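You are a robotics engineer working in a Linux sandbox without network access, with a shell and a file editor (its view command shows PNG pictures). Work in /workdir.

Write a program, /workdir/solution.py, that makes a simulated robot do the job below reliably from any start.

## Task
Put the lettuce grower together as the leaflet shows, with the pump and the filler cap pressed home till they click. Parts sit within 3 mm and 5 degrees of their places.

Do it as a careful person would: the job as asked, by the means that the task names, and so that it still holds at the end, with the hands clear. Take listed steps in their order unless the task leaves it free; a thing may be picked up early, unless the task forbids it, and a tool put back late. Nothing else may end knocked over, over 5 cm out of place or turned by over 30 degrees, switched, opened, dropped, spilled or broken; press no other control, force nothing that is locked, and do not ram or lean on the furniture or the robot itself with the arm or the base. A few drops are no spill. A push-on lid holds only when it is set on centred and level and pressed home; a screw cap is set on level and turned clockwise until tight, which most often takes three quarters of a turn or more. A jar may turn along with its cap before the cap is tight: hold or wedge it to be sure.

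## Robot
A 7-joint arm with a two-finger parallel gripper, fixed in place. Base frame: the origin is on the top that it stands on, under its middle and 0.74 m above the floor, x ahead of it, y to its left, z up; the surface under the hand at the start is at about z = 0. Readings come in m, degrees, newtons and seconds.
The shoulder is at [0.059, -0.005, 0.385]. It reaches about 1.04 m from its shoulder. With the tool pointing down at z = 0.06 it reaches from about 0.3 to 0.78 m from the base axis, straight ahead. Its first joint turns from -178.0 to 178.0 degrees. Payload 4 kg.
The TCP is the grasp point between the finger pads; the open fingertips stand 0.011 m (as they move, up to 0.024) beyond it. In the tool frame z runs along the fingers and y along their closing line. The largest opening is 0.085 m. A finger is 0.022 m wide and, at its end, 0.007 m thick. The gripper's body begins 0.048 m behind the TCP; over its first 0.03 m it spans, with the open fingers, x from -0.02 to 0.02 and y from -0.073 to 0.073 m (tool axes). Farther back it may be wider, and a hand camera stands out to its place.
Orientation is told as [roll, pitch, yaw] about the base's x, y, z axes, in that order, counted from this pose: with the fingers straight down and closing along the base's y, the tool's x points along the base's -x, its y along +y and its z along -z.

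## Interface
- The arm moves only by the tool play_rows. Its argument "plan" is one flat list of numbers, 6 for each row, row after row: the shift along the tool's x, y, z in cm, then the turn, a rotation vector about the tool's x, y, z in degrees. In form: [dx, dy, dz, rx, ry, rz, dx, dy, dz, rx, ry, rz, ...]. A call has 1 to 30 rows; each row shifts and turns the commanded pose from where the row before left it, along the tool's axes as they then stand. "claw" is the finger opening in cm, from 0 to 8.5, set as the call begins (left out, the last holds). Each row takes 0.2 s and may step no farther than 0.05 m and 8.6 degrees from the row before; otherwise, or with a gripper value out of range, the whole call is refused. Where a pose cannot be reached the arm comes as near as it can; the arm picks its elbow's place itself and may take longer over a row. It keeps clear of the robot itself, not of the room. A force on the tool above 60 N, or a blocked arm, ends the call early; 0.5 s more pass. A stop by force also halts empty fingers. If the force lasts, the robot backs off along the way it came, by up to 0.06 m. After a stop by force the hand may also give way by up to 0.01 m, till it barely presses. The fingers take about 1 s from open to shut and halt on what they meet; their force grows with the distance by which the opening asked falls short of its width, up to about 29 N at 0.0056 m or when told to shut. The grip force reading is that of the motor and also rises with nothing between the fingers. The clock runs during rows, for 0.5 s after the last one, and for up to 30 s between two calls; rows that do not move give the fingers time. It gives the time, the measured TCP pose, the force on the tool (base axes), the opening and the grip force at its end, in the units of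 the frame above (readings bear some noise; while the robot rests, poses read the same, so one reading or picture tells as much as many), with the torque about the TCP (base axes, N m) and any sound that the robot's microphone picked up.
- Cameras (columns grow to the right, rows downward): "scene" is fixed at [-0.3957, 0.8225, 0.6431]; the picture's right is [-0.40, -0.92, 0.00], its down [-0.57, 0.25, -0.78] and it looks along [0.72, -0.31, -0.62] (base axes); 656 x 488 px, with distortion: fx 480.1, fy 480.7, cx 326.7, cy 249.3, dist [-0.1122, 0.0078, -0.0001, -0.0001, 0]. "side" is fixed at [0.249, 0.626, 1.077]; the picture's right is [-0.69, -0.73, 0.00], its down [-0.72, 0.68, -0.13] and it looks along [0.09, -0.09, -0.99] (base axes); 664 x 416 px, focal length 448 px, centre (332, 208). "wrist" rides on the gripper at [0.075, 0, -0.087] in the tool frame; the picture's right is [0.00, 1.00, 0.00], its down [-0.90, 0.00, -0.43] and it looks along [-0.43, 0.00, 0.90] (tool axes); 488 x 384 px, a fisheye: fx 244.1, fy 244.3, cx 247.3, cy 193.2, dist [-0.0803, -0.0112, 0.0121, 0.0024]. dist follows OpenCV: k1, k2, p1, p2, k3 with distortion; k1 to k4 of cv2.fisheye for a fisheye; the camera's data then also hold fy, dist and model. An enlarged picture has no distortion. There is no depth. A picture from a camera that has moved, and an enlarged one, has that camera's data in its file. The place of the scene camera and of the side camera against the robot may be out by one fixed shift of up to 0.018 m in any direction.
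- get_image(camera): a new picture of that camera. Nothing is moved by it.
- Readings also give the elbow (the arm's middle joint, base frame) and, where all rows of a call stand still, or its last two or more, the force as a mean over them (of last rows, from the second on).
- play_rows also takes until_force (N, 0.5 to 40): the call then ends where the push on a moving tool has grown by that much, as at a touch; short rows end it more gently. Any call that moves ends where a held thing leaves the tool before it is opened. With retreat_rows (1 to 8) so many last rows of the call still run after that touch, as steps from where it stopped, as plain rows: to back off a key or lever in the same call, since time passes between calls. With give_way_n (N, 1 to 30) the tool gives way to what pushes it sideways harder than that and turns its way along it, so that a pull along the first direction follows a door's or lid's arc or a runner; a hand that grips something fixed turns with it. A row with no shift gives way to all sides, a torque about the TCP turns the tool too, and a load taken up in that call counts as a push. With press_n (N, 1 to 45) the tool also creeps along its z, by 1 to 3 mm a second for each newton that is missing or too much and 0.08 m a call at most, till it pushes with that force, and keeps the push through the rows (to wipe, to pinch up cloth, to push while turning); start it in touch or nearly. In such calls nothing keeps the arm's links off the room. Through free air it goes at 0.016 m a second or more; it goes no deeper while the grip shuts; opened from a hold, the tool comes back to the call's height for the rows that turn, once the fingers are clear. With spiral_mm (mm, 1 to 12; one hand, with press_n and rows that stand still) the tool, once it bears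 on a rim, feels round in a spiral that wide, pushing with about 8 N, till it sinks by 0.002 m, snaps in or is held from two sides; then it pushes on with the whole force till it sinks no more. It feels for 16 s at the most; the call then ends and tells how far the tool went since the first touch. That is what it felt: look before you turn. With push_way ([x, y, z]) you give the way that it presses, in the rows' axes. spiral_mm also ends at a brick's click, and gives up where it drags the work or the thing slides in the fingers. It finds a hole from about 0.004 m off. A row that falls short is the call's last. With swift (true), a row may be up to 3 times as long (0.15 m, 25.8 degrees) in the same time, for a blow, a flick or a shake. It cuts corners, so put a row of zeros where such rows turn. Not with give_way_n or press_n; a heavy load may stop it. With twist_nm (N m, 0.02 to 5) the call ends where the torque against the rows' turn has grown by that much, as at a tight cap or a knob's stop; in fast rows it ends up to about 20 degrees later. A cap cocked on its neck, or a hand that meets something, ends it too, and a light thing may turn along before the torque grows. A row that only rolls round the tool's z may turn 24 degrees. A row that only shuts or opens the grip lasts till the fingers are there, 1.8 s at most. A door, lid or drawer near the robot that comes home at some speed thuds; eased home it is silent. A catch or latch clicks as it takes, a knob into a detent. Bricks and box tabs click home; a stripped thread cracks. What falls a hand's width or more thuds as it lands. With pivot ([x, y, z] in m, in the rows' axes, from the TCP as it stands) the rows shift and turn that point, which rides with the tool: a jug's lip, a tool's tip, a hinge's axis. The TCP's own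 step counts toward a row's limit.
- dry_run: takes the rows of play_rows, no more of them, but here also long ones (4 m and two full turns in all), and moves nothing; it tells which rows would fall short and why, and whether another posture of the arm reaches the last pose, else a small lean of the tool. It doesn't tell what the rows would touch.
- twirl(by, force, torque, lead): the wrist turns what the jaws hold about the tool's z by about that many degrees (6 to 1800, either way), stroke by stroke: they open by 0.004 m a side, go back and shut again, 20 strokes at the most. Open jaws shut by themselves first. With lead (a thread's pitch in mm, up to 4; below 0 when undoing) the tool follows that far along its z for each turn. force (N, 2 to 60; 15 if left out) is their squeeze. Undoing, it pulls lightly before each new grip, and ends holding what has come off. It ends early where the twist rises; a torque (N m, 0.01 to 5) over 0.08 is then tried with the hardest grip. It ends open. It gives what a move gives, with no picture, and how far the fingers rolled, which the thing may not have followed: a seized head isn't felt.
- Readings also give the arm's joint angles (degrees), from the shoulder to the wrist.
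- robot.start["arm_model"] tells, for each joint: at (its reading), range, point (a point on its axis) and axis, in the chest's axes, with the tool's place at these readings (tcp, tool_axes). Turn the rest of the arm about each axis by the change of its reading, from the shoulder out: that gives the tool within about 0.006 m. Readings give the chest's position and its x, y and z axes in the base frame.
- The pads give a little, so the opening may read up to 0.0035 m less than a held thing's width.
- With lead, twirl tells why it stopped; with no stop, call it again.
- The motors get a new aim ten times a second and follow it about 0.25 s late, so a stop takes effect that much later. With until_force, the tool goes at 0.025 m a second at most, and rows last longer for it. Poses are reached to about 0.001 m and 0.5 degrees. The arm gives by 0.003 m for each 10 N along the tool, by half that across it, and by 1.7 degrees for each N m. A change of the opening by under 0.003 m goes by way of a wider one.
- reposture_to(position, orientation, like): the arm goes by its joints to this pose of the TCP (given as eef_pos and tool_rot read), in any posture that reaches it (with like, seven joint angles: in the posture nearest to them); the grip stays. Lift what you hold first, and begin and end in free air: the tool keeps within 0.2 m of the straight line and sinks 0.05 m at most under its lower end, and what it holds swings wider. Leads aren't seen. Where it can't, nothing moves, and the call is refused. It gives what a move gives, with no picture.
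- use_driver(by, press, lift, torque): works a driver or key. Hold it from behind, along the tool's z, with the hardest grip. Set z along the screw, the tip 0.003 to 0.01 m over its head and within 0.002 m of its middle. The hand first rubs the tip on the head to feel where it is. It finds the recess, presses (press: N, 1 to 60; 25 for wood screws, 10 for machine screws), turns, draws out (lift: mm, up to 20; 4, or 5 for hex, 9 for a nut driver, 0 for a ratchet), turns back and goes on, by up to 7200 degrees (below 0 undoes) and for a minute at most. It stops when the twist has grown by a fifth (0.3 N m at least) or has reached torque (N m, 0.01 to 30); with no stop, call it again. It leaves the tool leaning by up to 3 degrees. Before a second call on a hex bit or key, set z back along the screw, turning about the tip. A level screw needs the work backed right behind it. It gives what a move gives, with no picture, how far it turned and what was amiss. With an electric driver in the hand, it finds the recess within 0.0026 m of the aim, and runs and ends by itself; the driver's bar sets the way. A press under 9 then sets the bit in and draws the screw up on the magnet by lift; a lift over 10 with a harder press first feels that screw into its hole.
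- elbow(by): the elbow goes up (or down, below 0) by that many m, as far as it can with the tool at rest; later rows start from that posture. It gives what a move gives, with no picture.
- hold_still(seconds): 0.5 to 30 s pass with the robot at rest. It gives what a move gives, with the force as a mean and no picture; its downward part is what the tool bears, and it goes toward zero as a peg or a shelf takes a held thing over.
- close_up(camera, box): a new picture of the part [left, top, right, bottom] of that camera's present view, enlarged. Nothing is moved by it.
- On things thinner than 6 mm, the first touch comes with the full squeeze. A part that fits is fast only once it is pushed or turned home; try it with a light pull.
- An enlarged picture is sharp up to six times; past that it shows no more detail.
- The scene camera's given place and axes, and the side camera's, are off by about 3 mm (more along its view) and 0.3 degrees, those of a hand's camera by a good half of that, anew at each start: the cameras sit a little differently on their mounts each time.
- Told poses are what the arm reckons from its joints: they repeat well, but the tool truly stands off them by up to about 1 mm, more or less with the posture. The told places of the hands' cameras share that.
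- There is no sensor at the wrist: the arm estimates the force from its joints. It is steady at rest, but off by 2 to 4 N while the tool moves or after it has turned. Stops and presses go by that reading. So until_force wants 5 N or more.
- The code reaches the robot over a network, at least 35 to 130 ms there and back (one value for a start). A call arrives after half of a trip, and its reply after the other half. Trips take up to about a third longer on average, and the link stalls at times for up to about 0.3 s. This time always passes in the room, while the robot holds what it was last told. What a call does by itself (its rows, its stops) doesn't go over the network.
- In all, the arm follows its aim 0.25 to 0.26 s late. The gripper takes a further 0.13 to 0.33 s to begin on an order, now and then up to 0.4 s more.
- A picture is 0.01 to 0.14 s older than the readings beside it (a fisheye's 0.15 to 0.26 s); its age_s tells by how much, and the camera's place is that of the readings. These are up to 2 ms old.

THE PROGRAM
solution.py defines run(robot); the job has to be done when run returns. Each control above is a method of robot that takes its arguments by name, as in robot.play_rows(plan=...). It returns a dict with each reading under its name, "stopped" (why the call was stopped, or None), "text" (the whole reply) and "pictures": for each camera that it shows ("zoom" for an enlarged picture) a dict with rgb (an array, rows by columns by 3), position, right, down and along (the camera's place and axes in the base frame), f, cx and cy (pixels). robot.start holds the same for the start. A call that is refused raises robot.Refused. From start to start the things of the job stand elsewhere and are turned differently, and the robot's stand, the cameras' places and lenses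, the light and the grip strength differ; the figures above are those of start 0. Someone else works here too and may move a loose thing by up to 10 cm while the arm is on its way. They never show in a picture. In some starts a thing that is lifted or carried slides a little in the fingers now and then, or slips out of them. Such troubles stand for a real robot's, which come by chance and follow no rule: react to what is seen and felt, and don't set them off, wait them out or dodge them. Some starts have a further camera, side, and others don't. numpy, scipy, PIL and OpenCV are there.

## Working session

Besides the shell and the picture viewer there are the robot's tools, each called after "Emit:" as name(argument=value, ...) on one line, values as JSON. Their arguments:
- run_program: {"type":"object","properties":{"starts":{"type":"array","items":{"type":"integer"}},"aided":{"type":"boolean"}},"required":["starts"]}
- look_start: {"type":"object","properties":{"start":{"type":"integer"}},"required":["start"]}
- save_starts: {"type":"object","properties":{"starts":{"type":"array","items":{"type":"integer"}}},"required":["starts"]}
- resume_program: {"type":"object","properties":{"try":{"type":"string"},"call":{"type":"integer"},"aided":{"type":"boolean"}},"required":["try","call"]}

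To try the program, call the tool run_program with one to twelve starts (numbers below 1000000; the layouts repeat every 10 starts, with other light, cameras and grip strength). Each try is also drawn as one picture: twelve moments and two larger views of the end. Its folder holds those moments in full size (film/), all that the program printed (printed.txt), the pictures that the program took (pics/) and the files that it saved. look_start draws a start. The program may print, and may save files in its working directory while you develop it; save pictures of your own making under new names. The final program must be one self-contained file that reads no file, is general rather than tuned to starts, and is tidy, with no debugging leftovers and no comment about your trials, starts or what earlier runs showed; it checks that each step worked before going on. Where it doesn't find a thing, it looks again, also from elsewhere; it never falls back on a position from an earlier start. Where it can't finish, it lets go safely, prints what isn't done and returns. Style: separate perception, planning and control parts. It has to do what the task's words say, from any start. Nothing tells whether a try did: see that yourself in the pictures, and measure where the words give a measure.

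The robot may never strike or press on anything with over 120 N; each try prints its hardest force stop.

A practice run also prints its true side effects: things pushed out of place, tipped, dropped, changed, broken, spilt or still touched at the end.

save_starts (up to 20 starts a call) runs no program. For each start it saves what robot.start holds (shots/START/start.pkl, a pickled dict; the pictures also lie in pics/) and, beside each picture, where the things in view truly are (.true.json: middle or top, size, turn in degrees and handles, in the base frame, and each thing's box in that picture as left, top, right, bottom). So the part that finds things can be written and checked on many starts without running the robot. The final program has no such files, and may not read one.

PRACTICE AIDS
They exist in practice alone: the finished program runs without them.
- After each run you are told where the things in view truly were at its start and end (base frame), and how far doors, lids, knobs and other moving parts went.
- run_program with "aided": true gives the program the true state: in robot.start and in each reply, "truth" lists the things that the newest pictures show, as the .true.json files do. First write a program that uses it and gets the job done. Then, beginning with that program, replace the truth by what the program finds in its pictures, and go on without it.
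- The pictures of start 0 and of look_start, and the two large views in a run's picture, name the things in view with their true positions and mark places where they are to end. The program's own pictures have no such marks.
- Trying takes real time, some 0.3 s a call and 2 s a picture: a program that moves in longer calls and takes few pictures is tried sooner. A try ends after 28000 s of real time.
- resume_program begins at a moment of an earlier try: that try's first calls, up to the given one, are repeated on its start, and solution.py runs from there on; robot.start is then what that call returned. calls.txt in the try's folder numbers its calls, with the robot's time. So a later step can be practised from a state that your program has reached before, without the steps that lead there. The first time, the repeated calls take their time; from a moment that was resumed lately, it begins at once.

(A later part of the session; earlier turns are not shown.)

```bash
cd /workdir; cat src/c_planning.py
```

```text
# =============================================================================
# Planning
# =============================================================================

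class Mishap(Exception):
    """A step did not go as planned and has to be tried again."""


class Blocked(Mishap):
    """The hand met something where nothing was known to be."""


SHOULDER = np.array([60.0, 0.0, 385.0])
JOINT_COMFORT = np.array([(-165, 165), (-115, 115), (-120, 120), (24, 141),
                          (-160, 160), (-110, 110), (-162, 162)])
SWIVELS = (-20, -45, 5, -70, 30)    # angles of the third joint, which swings the elbow aside
CRUISE_HEIGHT = 350.0
CROSSING_HEIGHT = 100.0             # nothing that the hand carries crosses the board lower than this

# Spots in the board's frame from over which the camera sees the whole board, and the table round it.
BOARD_SIGHTS = ((-340, 85), (-290, -125), (-10, -45), (270, -15))
TABLE_SIGHTS = ((-480, 0), (-300, 230), (-150, -170), (0, 200), (150, -170), (440, -100))


def azimuth(point):
    return bearing(point - SHOULDER)


def radius(point):
    return np.linalg.norm(point[:2] - SHOULDER[:2])


def polar(angle, distance, z):
    return np.array([SHOULDER[0] + distance * np.cos(np.radians(angle)),
                     SHOULDER[1] + distance * np.sin(np.radians(angle)), z])


def steps_between(start, goal):
    """Evenly spaced poses after start, up to goal."""
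    shift, turn = goal.p - start.p, rotation_vector(start.R.T @ goal.R)
    count = int(np.ceil(max(np.linalg.norm(shift) / 30, np.linalg.norm(turn) / 10)))
    return [Pose(start.R @ rotation(turn * i / count), start.p + shift * i / count)
            for i in range(1, count + 1)]


class Kinematics:
    """The arm's joints, from the model that the robot gives at the start."""

    def __init__(self, start):
        model = start["arm_model"]
        chest = Pose(np.transpose(start["chest axes"]), 1000 * np.array(start["chest position"]))
        self.home = np.array(model["at"])
        self.points = chest.apply(1000 * np.array(model["point"]))
        self.axes = unit(np.array(model["axis"]) @ chest.R.T)
        self.tool = chest @ Pose(Rotation.from_matrix(np.transpose(model["tool_axes"])).as_matrix(),
                                 1000 * np.array(model["tcp"]))

    def forward(self, joints):
        """The tool's pose and each joint's point and axis."""
        R, p, points, axes = np.eye(3), np.zeros(3), [], []
        for point, axis, turn in zip(self.points, self.axes,
                                     rotation(self.axes * (joints - self.home)[:, None])):
            points.append(R @ point + p)
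            axes.append(R @ axis)
            R, p = R @ turn, p + R @ (point - turn @ point)
        return Pose(R, p) @ self.tool, np.array(points), np.array(axes)

    def solve(self, joints, goal, free=np.ones(7)):
        """The joint angles at a pose, reached by the least motion; None if they are a strain."""
        if np.linalg.norm(goal.p - 310 * goal.R[:, 2] - SHOULDER) > 730:
            return None
        for _ in range(30):
            tool, points, axes = self.forward(joints)
            error = np.append(goal.p - tool.p, 300 * np.radians(rotation_vector(goal.R @ tool.R.T)))
            if np.linalg.norm(error) < 1.5:
                return joints if self.comfortable(joints, points) else None
            jacobian = np.vstack([np.cross(axes, tool.p - points).T, 300 * axes.T]) * free
            step = jacobian.T @ np.linalg.solve(jacobian @ jacobian.T + 30 * np.eye(6), error)
            joints = wrap(joints + np.degrees(step) * min(1, 0.4 / np.abs(step).max()))
        return None

    @staticmethod
    def comfortable(joints, points):
        links = np.vstack([np.linspace(points[a], points[b], 12) for a, b in ((1, 3), (3, 5), (5, 6))])
        off_mast = np.linalg.norm(links[:, :2] - MAST_AXIS, axis=1).min() - MAST_RADIUS
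        return off_mast > 72 and ((joints > JOINT_COMFORT[:, 0]) & (joints < JOINT_COMFORT[:, 1])).all()

    def posture(self, goal, swivel):
        """Joint angles for a pose, with the elbow up and the third joint at swivel."""
        seed = [azimuth(goal.p) + 0.6 * swivel, 35, swivel, 90, 0, 55,
                wrap(180 + goal.yaw - azimuth(goal.p) + 0.4 * swivel)]
        return self.solve(np.array(seed), goal, free=np.arange(7) != 2)

    def track(self, joints, poses):
        """The joint angles after a way through the poses; None if the arm cannot follow it."""
        for pose in itertools.chain(*map(steps_between, poses, poses[1:])):
            previous, joints = joints, self.solve(joints, pose)
            if joints is None or np.abs(joints - previous).max() > 22:
                return None
        return joints


@dataclass(eq=False)
class Part:
    """A part of the kit and where it was last seen."""
    kind: Kind
    pose: Pose
    step: "Step" = None     # the step that it has been fitted in
    clicked: bool = False


@dataclass(eq=False)
class Step:
    """A step of the leaflet: a kind of part and its seat in the tank's frame."""
    kind: Kind
    seat: Pose


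def leaflet_steps():
    steps = [(PUMP, (98, 0, 8)), (DECK, (0, 0, 70)), (CAP, (105, 0, 82))]
    for kind, z in ((BASKET, 42), (POD, 46), (DOME, 85)):
        steps += [(kind, (x, 0, z)) for x in HOLES]
    steps += [(POST, (0, SOCKET_Y, 20)), (HOOD, (0, 0, 219))]
    return [Step(kind, Pose(p=place)) for kind, place in steps]


class World:
    """What is known about the tank, the parts and the hand's load."""

    def __init__(self):
        self.tank = None
        self.first_tank = None      # where the tank stood at first, which tells where the board is
        self.steps = leaflet_steps()
        self.parts = []
        self.surveyed = False
        self.trail = []             # spots at which to look first for a lost part
        self.held = None            # the part in the fingers
        self.in_hand = None         # its pose in the tool frame

    def loose(self, kind):
        return [part for part in self.parts if part.kind is kind and not part.step]

    def fitted(self, kind=None):
        return [part for part in self.parts if part.step and kind in (None, part.kind)]

    def missing(self, kind):
        return KIT[kind] - sum(part.kind is kind for part in self.parts)

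    def knows(self, kind, pose):
        """Whether a known part of this kind's colour is where a part at this pose would be."""
        return any(np.linalg.norm(part.pose.apply(part.kind.middle) - pose.apply(kind.middle)) < 22
                   for part in self.parts if part.kind.colour == kind.colour)

    def lose(self, part, spot=None):
        """Forgets a part, which may be anywhere from its last pose to a spot where it was missed."""
        start = part.pose.p
        way = np.zeros(3) if spot is None else spot - start
        aside = self.tank.R @ (40, 60, 0)
        self.trail = [(start + 0.3 * way - aside) * (1, 1, 0), (start + 0.8 * way + aside) * (1, 1, 0)]
        self.parts.remove(part)

    def next_part(self, kind):
        """The loose part to take next: one that has fallen, else the one nearest to the tank."""
        return min(self.loose(kind), key=lambda part: (
            part.pose.tilt < 5 and part.pose.p[2] < BOARD_TOP + 5, part.pose.apart(self.tank)[0]))

    def in_the_way(self, part, seat):
        """The other loose parts that are close to a part's seat or to the part, the closest first."""
        zone = part.kind.solid.at(seat) + part.kind.solid.at(part.pose)
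        gaps = {other: other.kind.solid.at(other.pose).gap(zone, 100)
                for other in self.parts if other is not part and not other.step}
        return sorted((other for other in gaps if gaps[other] < 100), key=gaps.get)

    def without(self, parts):
        """The world as it would be if these parts were gone."""
        rest = copy.copy(self)
        rest.parts = [part for part in self.parts if part not in parts]
        return rest

    def open_steps(self):
        return [step for step in self.steps if all(part.step is not step for part in self.parts)]

    def seat_of(self, step):
        """Where a step's part belongs; the hood goes where the post's top is."""
        seat = self.tank @ step.seat
        if step.kind is HOOD:
            top = self.fitted(POST)[0].pose.apply(POST.size[2] * UP)
            return seat.moved((top - seat.apply((0, SOCKET_Y, 0))) * (1, 1, 0))
        return seat

    def move_tank(self, pose):
        for part in self.fitted():
            part.pose = pose @ self.tank.inverse() @ part.pose
        self.tank = pose

    def solids(self, *without):
        """The boxes of the tank and of every part but the one in hand and those named."""
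        boxes = TANK.solid.at(self.tank) if self.tank else NO_BOXES
        for part in self.parts:
            if part not in (self.held, *without):
                boxes += part.kind.solid.at(part.pose)
        return boxes

    def load(self, tool):
        """The boxes of what the hand holds, at a pose of the tool."""
        return self.held.kind.solid.at(tool @ self.in_hand) if self.held else NO_BOXES

    def obstacles(self, *without):
        behind = BEHIND_TANK.at(self.first_tank) if self.first_tank else NO_BOXES
        return STAND + behind + self.solids(*without)

    def board(self, margin=0.0):
        return Area(self.first_tank @ BOARD_MIDDLE, *(half + margin for half in BOARD_HALF))

    def on_board(self, spots):
        return self.board().frame.apply([(*spot, 0) for spot in spots])

    def floors(self):
        """The levels on which a part may come to rest, from the top down."""
        board = self.board()
        floors = [Area(self.tank.moved((82 if self.fitted(DECK) else 4) * UP), *TANK.size[:2]), board,
                  Area(board.frame.at_height(0), board.half_x + 200, board.half_y + 50)]
        if len(self.fitted(DOME)) == KIT[DOME]:
            floors.insert(0, Area(self.tank @ Pose(p=(np.mean(HOLES), 0, 123)), 95, 24))
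        return floors

    def free_spots(self, part):
        """A few spots on the board, well apart, that have room round them and are easy to reach."""
        obstacles = self.obstacles(part) + DECK.solid.at(self.tank @ Pose(p=50 * UP))
        board = self.board(margin=-60)
        column = Boxes.of([(-25, 25, -25, 25, 0, 120)])

        def cost(spot):
            room = column.at(board.frame.moved(spot - board.frame.p)).gap(obstacles, 110)
            return 0.2 * abs(radius(spot) - 500) - room

        spots = []
        for spot in sorted(Map(board, BOARD_TOP, cell=38).points.reshape(-1, 3), key=cost):
            if all(np.linalg.norm(spot - other) > 90 for other in spots):
                spots.append(spot)
        return spots[:4]


@dataclass(eq=False)
class Grip:
    pose: Pose              # the tool in the part's frame
    width: float            # the part's width between the fingers
    cost: float = 0.0
    spare: float = 24.0     # how much wider the fingers come down

    @property
    def opening(self):
        return min(MAX_OPENING, self.width + self.spare)


@dataclass(eq=False)
class Handling:
    """How a part is to be taken and set down."""
    grip: Grip
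    pick: Pose              # the tool where it takes the part
    place: Pose             # the tool where it leaves it
    fits: bool              # whether it goes into its seat, or only to where it can be taken anew

    @property
    def rest(self):
        return self.place @ self.grip.pose.inverse()


SPINS = np.arange(-180, 180, 15)
RELEASE = 8.0               # how far the fingers open to let a part go


def hover_height(kind):
    return 75 if kind is POST else 60


def aiming_height(kind):
    """How far over its seat a part is lined up: clear of the mouth even if it has slid."""
    return kind.entry + 10 + slide_margin(kind)


def slide_margin(kind):
    return 25 if kind.period else 7


def laden_hand(kind, in_hand, width):
    """The hand with a part in it, and the room that the part takes if it slides."""
    sunk = in_hand @ Pose(p=-(slide_margin(kind) - 7) * UP)
    return hand_boxes(width) + kind.solid.at(in_hand) + kind.solid.at(sunk)


def top_grips(part):
    """Grips by which a standing part can be fitted."""
    kind = part.kind
    for lean, yaw in itertools.product(kind.leans, kind.grip_yaws or SPINS - part.pose.yaw):
        axes = hand_axes(yaw, lean)
        corner = 0 if kind is POST else 7 * abs(np.sin(np.radians(lean)))
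        pinch = np.array(kind.pinch) + (4 + corner) * UP
        yield Grip(Pose(axes, pinch - (fingertip(kind.width) - 4) * axes[:, 2]), kind.width,
                   cost=0.25 * abs(lean - kind.leans[0]))


def moving_grips(part):
    """Grips on the hood's bar or the ends of the deck's handle, by which to lay it elsewhere."""
    for (pinch, yaw, width), flip, lean in itertools.product(part.kind.holds, (0, 180),
                                                             (0, 15, -15, 30, -30)):
        axes = hand_axes(yaw + flip, lean)
        yield Grip(Pose(axes, pinch - (fingertip(width) - 4) * axes[:, 2]), width,
                   cost=4 + abs(lean) / 10)


def side_grips(part, leans=range(-180, 180, 10)):
    """Grips across a round part or the post, however it stands or lies."""
    kind = part.kind
    for yaw in SPINS[::6] if kind.period else SPINS:
        width = np.ptp(kind.points @ hand_axes(yaw)[:, 1])
        for lean, waist, depth in itertools.product(leans, kind.waists,
                                                    (7, 2, -3) if kind.period else (7,)):
            axes = hand_axes(yaw, lean)
            pose = Pose(axes, waist * UP - (fingertip(width) - depth) * axes[:, 2])
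            yield Grip(pose, width, cost=30 * abs(part.pose.R[2] @ axes[:, 1]) - depth / 2)


def lifting_grips(part):
    """More grips on a lying part, across it or from end to end, by which to lay it elsewhere."""
    kind, length = part.kind, np.ptp(part.kind.points[:, 2])
    for grip in side_grips(part):
        for shift in (0, length / 2 - kind.waists[0], length / 4 - kind.waists[0]):
            if shift == 0 or kind is not POST:
                yield Grip(grip.pose.moved(shift * UP), grip.width, grip.cost + abs(shift) / 5)
    for spin, roll in itertools.product(SPINS, (-90, 90)) if length < MAX_OPENING - 10 else ():
        axes = rotation(spin * UP) @ rotation([roll, 0, 0])
        yield Grip(Pose(axes, length / 2 * UP - (fingertip(length) - 7) * axes[:, 2]), length, cost=6)


def spun(pose, grip, yaws):
    """A part's pose, spun about its own axis so that the grip has each of these yaws in it."""
    return [pose @ Pose.level(0, 0, 0, yaw - grip.yaw) for yaw in yaws]


def seatings(kind, seat, grip):
    """The poses of a part in its seat that look the same but lead to other poses of the tool."""
    if kind.period:
        return [seat @ Pose.level(0, 0, 0, turn) for turn in np.arange(0, 360, kind.period)]
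    return spun(seat, grip, SPINS)


def room_for(kind, pose, grip, spare, obstacles):
    """The least clearance of the hand as it comes down to a part and shuts; below 0 if it has none."""
    tool, floor = pose @ grip.pose, kind.lowest(pose)
    if abs(tool.R[2, 1]) > (0.3 if kind.lying else 0.8) or tool.tilt < 117:
        return -np.inf
    if (finger_boxes(grip.width).at(tool).lowest() < floor + 1
            or WRIST_AND_CAMERA.at(tool).lowest() < floor + 12):
        return -np.inf
    opening = min(MAX_OPENING, grip.width + spare)
    hand = hand_boxes(opening)
    swept = Boxes.of([(-11, 11, side * grip.width / 2, side * opening / 2, -15, fingertip(grip.width))
                      for side in (-1, 1)])
    return min(swept.at(tool).gap(obstacles, 8),
               *(hand.at(tool.moved(rise * UP)).gap(obstacles, 8) for rise in (0, 30, 70)))


def pose_key(pose):
    return *(pose.p.round() + 0), *(pose.R.round(2) + 0).flat


def pairings(world, part, grips, goals, tool, fits=False):
    """Handlings by these grips to any of their goals that have room at both ends, the best first."""
    kind, obstacles = part.kind, world.obstacles(part) + BOARD.at(world.first_tank)
    options, rooms = [], {}
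    for grip in grips:
        pick = part.pose @ grip.pose
        pick_room = room_for(kind, part.pose, grip, grip.spare, obstacles)
        if -20 < pick_room <= -1:
            grip = replace(grip, cost=grip.cost + 8, spare=10)
            pick_room = room_for(kind, part.pose, grip, grip.spare, obstacles)
        for goal in goals(grip.pose) if pick_room > -1 else ():
            place = goal @ grip.pose
            key = pose_key(place)
            if key not in rooms:
                rooms[key] = room_for(kind, goal, grip, RELEASE, obstacles)
            if rooms[key] > -1:
                cost = (grip.cost + (8 - pick_room) ** 2 / 3 - rooms[key]
                        + 0.08 * abs(wrap(place.yaw - pick.yaw))
                        + 0.03 * abs(wrap(pick.yaw - tool.yaw))
                        + (0.06 * abs(wrap(place.yaw - world.tank.yaw - 180)) if fits
                           else 0.1 * (180 - min(pick.tilt, place.tilt))))
                options.append((cost, Handling(grip, pick, place, fits)))
    return [handling for _, handling in sorted(options, key=lambda option: option[0])]


def rests(world, part, tilt):
    """Poses at a given tilt in which a part can be left on the board with room round it."""
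    kind, obstacles = part.kind, world.obstacles(part)
    poses = [kind.resting(tipped(world.tank.yaw + heading, tilt), spot)
             for spot in world.free_spots(part) for heading in SPINS[::2]]
    return [pose for pose in poses if kind.solid.at(pose).gap(obstacles) > 15]


def parking_places(world, tool, width):
    """Poses on the board at which the hand can leave what it holds, the least turn first."""
    part, grip = world.held, Grip(world.in_hand.inverse(), width)
    obstacles = world.obstacles() + BOARD.at(world.first_tank)
    return sorted((pose for pose in rests(world, part, 0)
                   if room_for(part.kind, pose, grip, RELEASE, obstacles) > -1),
                  key=lambda pose: tool.apart(pose @ grip.pose)[1])


def ways_to_fit(world, part, seat, tool):
    kind = part.kind
    grips = (top_grips(part) if kind.stands(part.pose)
             else side_grips(part, kind.leans) if kind is POST else ())
    return pairings(world, part, grips, lambda grip: seatings(kind, seat, grip), tool, fits=True)


def ways_to_stand(world, part, tool):
    kind = part.kind
    if kind is POST:
        return []
    poses = rests(world, part, 0)
    if kind.period:
        return pairings(world, part, [*top_grips(part), *moving_grips(part)], lambda grip: poses, tool)
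    return pairings(world, part, top_grips(part) if kind.stands(part.pose) else side_grips(part),
                    lambda grip: [spun(pose, grip, [0])[0] for pose in poses], tool)


def ways_to_lay(world, part, tool):
    kind = part.kind
    if kind.stands(part.pose) or not kind.lying:
        return []
    poses = rests(world, part, kind.lying)
    if not kind.has_heading(part.pose):
        return pairings(world, part, side_grips(part),
                        lambda grip: [goal for pose in poses for goal in spun(pose, grip, (0, 180))],
                        tool)
    spin = Pose.level(0, 0, 0, bearing(part.pose.R[2] * (-1, 1, 1)))
    poses = [pose @ spin for pose in poses]
    return pairings(world, part, lifting_grips(part), lambda grip: poses, tool)


def within_reach(kinematics, kind, candidates):
    """Those handlings for both ends of which the arm has a posture."""
    verdicts = {}

    def reachable(pose, top):
        key = pose_key(pose)
        if key not in verdicts:
            postures = (kinematics.posture(pose.at_height(top), swivel) for swivel in SWIVELS)
            verdicts[key] = any(joints is not None and kinematics.solve(joints, pose) is not None
                                for joints in postures)
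        return verdicts[key]

    for handling in candidates:
        ends = handling.pick, handling.place
        hang = max(end.p[2] - kind.lowest(end @ handling.grip.pose.inverse()) for end in ends)
        top = max(150 + hang, handling.place.p[2] + aiming_height(kind) + 8)
        if all(reachable(end, top) for end in ends):
            yield handling


def arc(start, goal, turn):
    """Poses from start to goal on a curve round the robot, with the tool turning by turn."""
    sweep_angle = wrap(azimuth(goal.p) - azimuth(start.p))
    rest = rotation_vector(start.R.T @ rotation(-turn * UP) @ goal.R)
    count = int(max(1, np.linalg.norm(goal.p - start.p) / 25, abs(turn) / 8, np.linalg.norm(rest) / 6))
    return [Pose(rotation(t * turn * UP) @ start.R @ rotation(t * rest),
                 polar(azimuth(start.p) + t * sweep_angle,
                       (1 - t) * radius(start.p) + t * radius(goal.p),
                       (1 - t) * start.p[2] + t * goal.p[2]))
            for t in np.linspace(0, 1, count + 1)]


def way_out(start, body, obstacles):
    """The poses that take a body, if need be, from under something to where it can rise."""
    above = obstacles.centre[:, 2] - obstacles.half[:, 2] > body.at(start).lowest() + 25
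    roofs = Boxes(obstacles.R[above], obstacles.centre[above], obstacles.half[above])

    def headroom(pose):
        return min(body.at(pose.moved(rise * UP)).gap(roofs, 12) for rise in range(15, 121, 15))

    if headroom(start) > min(3, body.at(start).gap(roofs, 12) - 1):
        return [start]
    lifted = start.moved(8 * UP)
    for distance, angle in itertools.product(range(20, 161, 15), range(0, 360, 30)):
        way = rotation(angle * UP)[:, 0]
        if headroom(lifted.moved(distance * way)) >= 10 and all(
                body.at(lifted.moved(step * way)).gap(obstacles, 12) > 2
                for step in range(10, distance + 1, 10)):
            return [start, lifted, lifted.moved(distance * way)]
    return [start]


def crossing(start, goal, turn, heights, body, obstacles):
    """The lowest clear curve from over start to over goal; None if there is none."""
    for z in heights:
        poses = arc(start.at_height(max(z, start.p[2])), goal.at_height(max(z, goal.p[2])), turn)
        if all(body.at(pose).lowest() > CROSSING_HEIGHT and body.at(pose).gap(obstacles, 15) >= 12
               for pose in poses):
            return poses
    return None


@dataclass
class Trip:
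    """The legs of a path and, if the posture has to change first, where and to what."""
    legs: list
    end_joints: np.ndarray
    station: Pose = None
    station_joints: np.ndarray = None


def plan_route(kinematics, joints, start, goal, body, obstacles):
    """A trip up, across and down that the arm can follow from its posture; or None."""
    exits = way_out(start, body, obstacles)
    sweep_angle = wrap(azimuth(goal.p) - azimuth(start.p))
    turn = wrap(joints[6] + goal.yaw - start.yaw - sweep_angle) - joints[6] + sweep_angle
    for floor in sorted({goal.p[2], min(start.p[2], goal.p[2])}, reverse=True):
        poses = crossing(exits[-1], goal, turn, np.arange(floor, 520, 12), body, obstacles)
        end_joints = poses and kinematics.track(joints, [*exits, *poses, goal])
        if end_joints is not None:
            return Trip([[pose] for pose in exits[1:]] + [poses[:1], poses[1:], [goal]], end_joints)
    return None


def station_near(goal, reach):
    """A pose high over everything, at a given reach, on the way to or from a goal."""
    return Pose(goal.R, polar(azimuth(goal.p), reach, max(CRUISE_HEIGHT, goal.p[2])))


def trips(kinematics, joints, start, goal, body, obstacles):
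    """Clear ways to a goal: directly, then by way of stations where the posture is changed."""
    direct = plan_route(kinematics, joints, start, goal, body, obstacles)
    if direct:
        yield direct
    for reach, swivel in itertools.product((np.clip(radius(goal.p), 380, 560), 470), SWIVELS):
        station = station_near(goal, reach)
        posture = kinematics.posture(station, swivel)
        trip = posture is not None and plan_route(kinematics, posture, station, goal, body, obstacles)
        if trip:
            yield Trip(trip.legs, trip.end_joints, station, posture)


def can_carry(kinematics, world, part, handling, joints):
    """Whether the arm, from its posture over a part, can take it and bring it to its place."""
    kind, pick, place = part.kind, handling.pick, handling.place
    over_place = place.moved(aiming_height(kind) * UP)
    joints = kinematics.track(joints, [pick.moved(hover_height(kind) * UP), pick])
    carry = joints is not None and plan_route(
        kinematics, joints, pick, over_place,
        laden_hand(kind, handling.grip.pose.inverse(), handling.grip.width), world.obstacles(part))
    return bool(carry) and kinematics.track(carry.end_joints, [over_place, place]) is not None


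def first_doable(kinematics, world, part, candidates, joints, start, width):
    """The first of the handlings that the arm can go through, with a trip to it; or None."""
    for handling in itertools.islice(candidates, 16):
        hover = handling.pick.moved(hover_height(part.kind) * UP)
        body = hand_boxes(max(width, handling.grip.opening))
        for trip in trips(kinematics, joints, start, hover, body, world.obstacles()):
            if can_carry(kinematics, world, part, handling, trip.end_joints):
                return handling, trip
    return None


def plan_fetch(kinematics, world, part, seat, joints, start, width):
    """How to fit a part; failing that, how to stand it or lay it more handily; or None.

    Without a seat the part is only to be stood out of the way.
    """
    def options(tool):
        yield ways_to_fit(world, part, seat, tool) if seat else []
        yield ways_to_stand(world, part, tool)
        yield ways_to_lay(world, part, tool)

    def leads_on(handling):
        rest = handling.rest
        stands = part.kind.stands(rest)
        if handling.fits or stands and not seat:
            return True
        key = (*rest.apply(part.kind.middle).round(-1), *rest.R[:, 2].round(1))
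        if key not in verdicts and len(verdicts) < 25:
            before, part.pose = part.pose, rest
            verdicts[key] = any(any(within_reach(kinematics, part.kind, ways[:60]))
                                for ways in itertools.islice(options(handling.place), 2 - stands))
            part.pose = before
        return verdicts.get(key)

    for ways in options(start):
        verdicts = {}
        ways = filter(leads_on, within_reach(kinematics, part.kind, ways))
        plan = first_doable(kinematics, world, part, ways, joints, start, width)
        if plan:
            return plan
    return None


def plan_rise(kinematics, joints, start, body, obstacles):
    """Legs of a path up to cruising height, drawing the hand in where the arm is stretched."""
    for reach in (np.clip(radius(start.p), 380, 600), 470):
        trip = plan_route(kinematics, joints, start, station_near(start, reach), body, obstacles)
        if trip:
            return trip.legs
    exits = way_out(start, body, obstacles)
    return [[pose] for pose in (*exits[1:], exits[-1].moved(90 * UP), station_near(start, 470))]


def in_fingers(seen, grip):
    """A part's pose in the tool once the pads have squared and centred it, from its pose before."""
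    planned = grip.pose.inverse()
    pinch = grip.pose.apply(fingertip(grip.width) * UP)
    return planned.moved((seen.apply(pinch) - planned.apply(pinch)) * (1, 0, 1))


def as_it_settles(kind, seat):
    """A part's pose in its seat once it is let go: the hood sags a little on its post."""
    if kind is HOOD:
        return seat.nudged(seat @ Pose(p=(0, SOCKET_Y, 0)), (0, 0, 0, 3.5, 0, 0))
    return seat


def seated_tool(kind, seat, grip, yaw):
    """The tool's pose, with about this yaw, at which a part held by this grip is in its seat."""
    if not kind.period:
        return seat @ Pose.level(0, 0, 0, yaw - (seat @ grip).yaw) @ grip
    return min((pose @ grip for pose in seatings(kind, seat, grip)),
               key=lambda tool: abs(wrap(tool.yaw - yaw)))


def viewpoint(target, yaw, height):
    """A pose, fingers down, from which the wrist camera has a target in mid-picture."""
    axes = hand_axes(yaw)
    ahead = 0.3 * (height - CAMERA_IN_HAND[2] - target[2]) - CAMERA_IN_HAND[0]
    return Pose(axes, np.append(target[:2], height) + ahead * axes[:, 0])
```

```bash
cd /workdir; cat src/d_control.py | head -420
```

```text
# =============================================================================
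# Control
# =============================================================================

class Arm:
    """Moves the arm and the fingers, and keeps the robot's latest readings."""

    def __init__(self, robot):
        self.robot = robot
        self.kinematics = Kinematics(robot.start)
        self.reply = robot.start
        self.aim = self.tool
        self.clicked = False

    @property
    def tool(self):
        turn = Rotation.from_euler("xyz", self.reply["tool_rot"], degrees=True).as_matrix()
        return Pose(turn @ FINGERS_DOWN, 1000 * np.array(self.reply["eef_pos"]))

    @property
    def width(self):
        return 1000 * self.reply["width"]

    @property
    def joints(self):
        return np.array(self.reply["joint angles"])

    def play(self, rows, width=None, **options):
        """Plays rows; tells whether all of them ran."""
        if width is not None:
            options["claw"] = float(np.clip(width, 0, MAX_OPENING)) / 10
        for first in range(0, len(rows), 30):
            plan = [round(float(value), 5) for row in rows[first:first + 30] for value in row]
            self.reply = self.robot.play_rows(plan=plan, **options)
            self.clicked |= any(word in str(self.reply.get("heard")) for word in ("snap", "click"))
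            if self.reply["stopped"]:
                self.aim = self.tool
                return False
        return True

    def rows_to(self, goal, step):
        shift, turn = goal.p - self.aim.p, rotation_vector(self.aim.R.T @ goal.R)
        count = int(np.ceil(max(np.linalg.norm(shift) / step, np.linalg.norm(turn) / 8.4) - 1e-3))
        rows = [[*(shift @ self.aim.R @ rotation(turn * i / count) / (10 * count)), *(turn / count)]
                for i in range(count)]
        self.aim = goal
        return rows

    def follow(self, legs, step=45.0, **options):
        """Passes through the poses of each leg, with a short rest after each leg."""
        rows = []
        for leg in legs:
            moves = [row for pose in leg for row in self.rows_to(pose, step)]
            rows += moves + [[0] * 6] * bool(moves)
        return self.play(rows + [[0] * 6], **options)

    def settle(self, goal):
        """Brings the tool to a near pose as exactly as it can."""
        for _ in range(3):
            self.aim = self.tool
            distance, angle = self.aim.apart(goal)
            if distance < 0.35 and angle < 0.25:
                break
            if not self.follow([[goal]], step=20):
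                return False
        return True

    def feel_to(self, goal, force, step=2.0):
        """Creeps to a pose; tells whether it got there without meeting anything."""
        return self.play(self.rows_to(goal, step) + [[0] * 6], until_force=force)

    def feel_round(self):
        """Feels in a spiral for the hole whose rim the held part stands on."""
        self.play([[0] * 6] * 3, press_n=9, spiral_mm=4, push_way=(-self.aim.R[2]).tolist())
        self.aim = self.tool

    def rest(self):
        self.play([[0] * 6])

    def set_fingers(self, width):
        self.play([[0] * 6], width)

    def reposture(self, goal, joints):
        """Goes to a pose by the joints; tells whether the robot found a way."""
        angles = Rotation.from_matrix(goal.R @ FINGERS_DOWN).as_euler("xyz", degrees=True)
        try:
            self.reply = self.robot.reposture_to(position=(goal.p / 1000).tolist(),
                                                 orientation=angles.tolist(), like=joints.tolist())
        except self.robot.Refused:
            return False
        self.rest()
        self.aim = self.tool
        return True


class Eye:
    """Takes pictures with the wrist camera."""

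    def __init__(self, arm):
        self.arm = arm
        self.mount = np.zeros(6)

    def view_of(self, picture):
        return View(picture, self.arm.tool, self.arm.width, self.mount)

    def look(self):
        return self.view_of(self.arm.robot.get_image(camera="wrist")["pictures"]["wrist"])

    def zoom(self, view, points):
        """An enlarged picture of the points and what lies round them."""
        pixels, size = view.project(points), np.array(view.rgb.shape[1::-1])
        half = np.clip(0.6 * np.ptp(pixels, axis=0).max() + 8, 40, 150)
        centre = np.clip((pixels.min(0) + pixels.max(0)) / 2, half, size - half)
        box = [int(value) for value in (*(centre - half), *(centre + half))]
        return self.view_of(self.arm.robot.close_up(camera="wrist", box=box)["pictures"]["zoom"])


class Pilot:
    """Takes the hand, and what it holds, safely from place to place."""

    def __init__(self, arm, world):
        self.arm, self.world = arm, world

    def body(self):
        if self.world.held:
            return laden_hand(self.world.held.kind, self.world.in_hand, self.arm.width)
        return hand_boxes(self.arm.width)

    def has_lost_hold(self):
        return bool(self.world.held) and self.arm.width < 4

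    def check_hold(self):
        if self.has_lost_hold():
            raise Mishap(f"the {self.world.held.kind.name} has left the fingers")

    def follow(self, legs, **options):
        arrived = self.arm.follow(legs, step=30 if self.world.held else 45, **options)
        self.check_hold()
        if not arrived or self.arm.tool.apart(legs[-1][-1])[0] > 12:
            self.arm.aim = self.arm.tool
            raise Mishap(f"the arm stopped short: {self.arm.reply['stopped']}")

    def lift_to(self, z):
        self.follow([[self.arm.tool.at_height(z)]])

    def rise(self):
        arm = self.arm
        if arm.aim.p[2] < CRUISE_HEIGHT - 5:
            self.follow(plan_rise(arm.kinematics, arm.joints, arm.aim, self.body(),
                                  self.world.obstacles()))

    def fly_to(self, goal, joints, splits=2):
        """Goes by the joints, high over everything, to a pose at cruising height or above."""
        arm = self.arm
        self.rise()
        if not arm.reposture(goal, joints):
            halfway = (arm.joints + joints) / 2
            stop = arm.kinematics.forward(halfway)[0]
            stop = stop.at_height(max(stop.p[2], CRUISE_HEIGHT))
            if not splits:
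                raise Mishap("the arm finds no way to change its posture")
            self.fly_to(stop, halfway, splits - 1)
            self.fly_to(goal, joints, splits - 1)
        self.check_hold()

    def plan_trip(self, goal):
        arm = self.arm
        return next(trips(arm.kinematics, arm.joints, arm.aim, goal, self.body(),
                          self.world.obstacles()), None)

    def take(self, trip, **options):
        """Makes a trip; the part of its last descent that is among the things goes by feel."""
        if trip.station:
            self.fly_to(trip.station, trip.station_joints)
        *legs, (goal,) = trip.legs
        depth = min(CROSSING_HEIGHT - self.body().at(goal).lowest(), legs[-1][-1].p[2] - goal.p[2])
        if depth < 8:
            return self.follow(trip.legs, **options)
        self.follow([*legs, [goal.moved(depth * UP)]], **options)
        if not self.arm.feel_to(goal, force=12, step=5):
            self.lift_to(goal.p[2] + depth + 20)
            raise Blocked("something is in the way")
        self.arm.rest()

    def travel(self, goal):
        trip = self.plan_trip(goal)
        if trip is None:
            raise Mishap("there is no clear path")
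        self.take(trip)


class Scout:
    """Takes the camera about and keeps what is known of the world up to date."""

    def __init__(self, arm, pilot, world):
        self.arm, self.pilot, self.world = arm, pilot, world
        self.eye = Eye(arm)

    def look_at(self, target, turns, height=CRUISE_HEIGHT):
        """A picture of a spot from the first of the hand's turns at which it can get near."""
        for pull, turn in itertools.product((0, 60, 120, 200), turns):
            goal = viewpoint(target, azimuth(target) + turn, height)
            reach = np.clip(radius(goal.p), 250 + pull, 700 - pull)
            trip = self.pilot.plan_trip(Pose(goal.R, polar(azimuth(goal.p), reach, height)))
            if trip:
                self.pilot.take(trip)
                break
        view = self.eye.look()
        view.blockers += self.world.load(view.tool)
        return view

    def look_round(self, kind, pose):
        """Close pictures of a part from two sides."""
        middle = pose.apply(kind.middle)
        clearance = max(85, 0.9 * kind.size[0], 0.6 * kind.size[2])
        height = max(190, pose.apply(kind.points)[:, 2].max() + clearance)
        return [self.look_at(middle, turns, height) for turns in ((-60, -90, -30), (-180, -150, -210))]

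    def tour(self, spots, height=CRUISE_HEIGHT):
        """Pictures of spots from high up."""
        return [self.look_at(spot, (-150, -90), height) for spot in sorted(spots, key=azimuth)]

    def find_tank(self):
        """Looks about, farther and farther from where the hand is, till the tank shows."""
        ahead = azimuth(self.arm.tool.p)
        angles = sorted(range(-120, 121, 40), key=lambda angle: abs(wrap(angle - ahead)))
        for angle in (None, *angles):
            view = self.eye.look() if angle is None else self.look_at(polar(angle, 480, 0), (-90, 0), 430)
            found = search(TANK, [view], Area(Pose(p=view.camera.p), 520, 520))
            if found and found[0].good(0.45):
                overhead = self.look_at(found[0].pose.p, (-150, -90))
                sighting = locate_tank(found[0].pose, [overhead])
                note("overhead tank", sighting, [overhead], TANK.outlines)
                if sighting.good(0.3):
                    self.world.tank = self.world.first_tank = sighting.pose
                    return
        raise Mishap("the tank is nowhere to be seen")

    def calibrate(self):
        """Learns how the camera sits on the hand by seeing the tank from several sides."""
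        centre = self.world.tank.apply(TANK.size[2] * UP)
        views = [self.look_at(centre, [turn], 215) for turn in (-290, -210, -130, -50)]
        sighting = Sighting(self.world.tank)
        for reaches in ((12, 9), (9, 6), (6, 4), (4, 2.5), (2.5, 1.5, 1.5)):
            sighting = fit(TANK.outlines, sighting.pose, views, reaches=reaches, mount_play=MOUNT_PLAY)
            self.eye.mount += sighting.mount        # the views share it, so the next pass uses it
        note("calibrate", replace(sighting, mount=0 * sighting.mount), views, TANK.outlines)
        if not sighting.good(0.5) or locate_tank(sighting.pose, views).pose.apart(sighting.pose)[1] > 90:
            self.eye.mount[:] = 0
            raise Mishap("the tank does not show as it did from afar")
        self.world.tank = self.world.first_tank = sighting.pose

    def recognise(self, views):
        """Lists the parts that stand on the board."""
        world = self.world
        world.parts = []
        for kind in (DECK, HOOD, CAP, PUMP, BASKET, POD, DOME, POST):
            found = [sighting for sighting in search(kind, views, world.board(margin=40), others=STAND)
                     if plausible(kind, sighting, views, world.obstacles(), 0.25)]
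            for sighting in found[:KIT[kind]]:
                note("survey " + kind.name, sighting, views, kind.outlines)
                world.parts.append(Part(kind, sighting.pose))

    def survey(self):
        """Finds the tank and the parts, roughly at first and again once the camera is known."""
        self.find_tank()
        views = self.tour(self.world.on_board(BOARD_SIGHTS))
        self.recognise(views)
        self.calibrate()
        self.recognise(views)
        self.world.surveyed = True

    def close_looks(self, part):
        """A picture from here; for the standing post also one from the side and two of its top."""
        views = [self.eye.look()]
        if part.kind is POST and POST.stands(part.pose):
            here, top = self.arm.aim, part.pose.apply(circle(18, POST.size[2]))
            side = here.R[:, 1] * -np.sign(here.R[:2, 1] @ (here.p - SHOULDER)[:2])
            views.append(self.eye.zoom(views[0], top))
            self.pilot.follow([[here.moved(85 * side)]])
            views.append(self.eye.look())
            views.append(self.eye.zoom(views[2], top))
            self.pilot.follow([[here]])
        return views

    def refind(self, part):
        """Updates a loose part's pose from close by; tells how far it was off."""
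        kind, others, views = part.kind, self.world.solids(part), self.close_looks(part)
        if is_hidden(kind, part.pose, views[0], others):
            return 0.0
        sighting = locate(kind, part.pose, views, others=others)
        note("refind " + kind.name, sighting, views, kind.outlines_at(part.pose))
        if not plausible(kind, sighting, views, NO_BOXES, 0.38):
            area = Area(Pose(p=part.pose.p), 160, 160)
            found = [s for s in search(kind, views, area, others=others)
                     if plausible(kind, s, views, others, 0.6) and part.pose.tilt < 1]
            if not found:
                raise Mishap(f"the {kind.name} is not where it was")
            sighting = min(found, key=lambda s: s.pose.apart(part.pose)[0])
            note("moved " + kind.name, sighting, views, kind.outlines)
        before, part.pose = part.pose, sighting.pose
        return kind.shift(before, part.pose)

    def between_fingers(self, part):
        """Whether the part is still where the fingers are about to close."""
        kind, views, others = part.kind, [self.eye.look()], self.world.solids(part)
        if is_hidden(kind, part.pose, views[0], others):
            return True
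        if kind is POST:
            sighting = fit(POST.outlines, part.pose, views, play=(0, 1, 0, 0, 0, 0))
            note("between post", sighting, views, POST.outlines)
            return sighting.good(0.5)
        sighting = locate(kind, part.pose, views, others=others)
        note("between " + kind.name, sighting, views, kind.outlines_at(part.pose))
        if not sighting.good(0.38) or kind.shift(sighting.pose, part.pose) > 3.5:
            return False
        if views[0].tool.tilt > 150:
            part.pose = sighting.pose
        return True

    def refind_tank(self, views=(), least=0.0):
        """Updates the tank's pose from its rim or, once that is covered, from the deck.

        A poor view is trusted only with a shift of more than least; a blocked one changes nothing.
        """
        world = self.world
        deck = next(iter(world.fitted(DECK)), None)
        kind, pose = (DECK, deck.pose) if deck else (TANK, world.tank)
        others = NO_BOXES
        for part in world.fitted():
            if part is not deck:
                others += part.kind.solid.at(part.pose)
        if views:
            others += world.load(views[0].tool)
        outlines = DECK.outlines if deck else TANK.outlines[:3]
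        sighting = fit(outlines, pose, views, play=(2, 2, 0, 0, 0, 1), others=others)
        note("base " + kind.name, sighting, views, outlines, others)
        if views and sighting.seen < 0.15:
            return
        if not sighting.good(0.45):
            beside = pose.apply((0, -130 if world.held else 0, kind.size[2]))
            views = [self.look_at(beside, turns) for turns in ((-60, -90), (-150, -180))]
            found = [locate(kind, pose, views), *search(kind, views, Area(pose, 260, 200), pose.p[2])]
            sighting = max((s for s in found if s.pose.apart(pose)[1] < 90), key=lambda s: s.support)
            note("moved base " + kind.name, sighting, views, outlines)
            if not sighting.good(0.3):
                raise Mishap("the tank is not where it was")
        elif kind.shift(sighting.pose, pose) < least:
            return
        world.move_tank(sighting.pose @ pose.inverse() @ world.tank)

    def refind_socket(self, view):
        """Corrects the tank's pose by the post's socket, since the deck has play on the tank."""
        world = self.world
        rim = world.tank.apply(SOCKET.points)
        zoom = self.eye.zoom(view, rim)
        sighting = fit([SOCKET], world.tank, [zoom], (3, 3, 0, 0, 0, 0), Pose(p=rim.mean(0)),
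                       world.load(view.tool), reaches=(2.5, 1.5, 1, 1))
        note("socket tank", sighting, [zoom], [SOCKET], world.load(view.tool), was=world.tank)
        if sighting.good(0.5):
            world.move_tank(sighting.pose)

    def check_in_hand(self, view):
        """Updates the held part's pose in the fingers."""
        kind = self.world.held.kind
        pose = view.tool @ self.world.in_hand
        rough = locate_in_hand(kind, pose, [view], wide=True)
        note("rough " + kind.name, rough, [view], kind.outlines, was=pose)
        if kind in (DECK, HOOD):
            views = [view]
        elif kind is POST:
            views = [self.eye.zoom(view, rough.pose.apply(oblong(25, 25, 1, 0))), view]
        else:
            views = [self.eye.zoom(view, rough.pose.apply(kind.outlines[-1].points))]
        pads = Pose.level(*view.tool.p, view.tool.yaw)
        firm = fit(kind.outlines, pose, views, play=(3 * (kind is POST), 1, 0, 0.3, 0, 0.3), frame=pads)
        note("firm " + kind.name, firm, views, kind.outlines, was=pose)
        slid = max((locate_in_hand(kind, start, views, wide=False) for start in (pose, rough.pose)),
                   key=lambda sighting: sighting.weight)
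        note("held " + kind.name, slid, views, kind.outlines, was=pose)
        sighting = slid if kind in (DECK, HOOD) or slid.support > firm.support + 0.12 else firm
        if sighting.support > 0.4:
            self.world.in_hand = view.tool.inverse() @ sighting.pose

    def check_seat(self, part, step, from_here=False):
        """Whether a part sits in its seat; if not, it counts as loose where it shows, or as lost."""
        kind, world = part.kind, self.world
        part.pose, part.step = world.seat_of(step), None
        if from_here:
            views = self.close_looks(part)
        else:
            views = self.look_round(kind, part.pose)
            if kind is not DECK:
                self.refind_tank(views)
        seat = as_it_settles(kind, world.seat_of(step))
        others = world.solids(part) if kind is POST else NO_BOXES
        sighting = locate_in_seat(kind, seat, views, others)
        note("verify " + kind.name, sighting, views, kind.outlines, others, was=seat)
        if not from_here:
            free = locate_freely(kind, seat, views, others)
            note("free " + kind.name, free, views, kind.outlines, others, was=seat)
            sighting = free if free.support > sighting.support + 0.1 else sighting
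        shows = (sighting.support > 0.42 and (from_here or sighting.firmness > 0.21)
                 and colour_share(kind, sighting.pose, views) > 0.3)
        if kind is DECK and kind.shift(seat, sighting.pose) < 12:     # it may have nudged the tank
            seat = Pose.level(*sighting.pose.p[:2], seat.p[2], sighting.pose.yaw)
        if shows and is_seated(kind, seat, sighting.pose):
            if kind is DECK:
                world.move_tank(seat @ step.seat.inverse())
            part.pose, part.step = sighting.pose if kind is POST else seat, step
        elif from_here:
            return self.check_seat(part, step)
        elif shows:
            part.pose = sighting.pose
        else:
            world.lose(part)
        return part.step is step

    def examine(self, kind, patch, pose):
```

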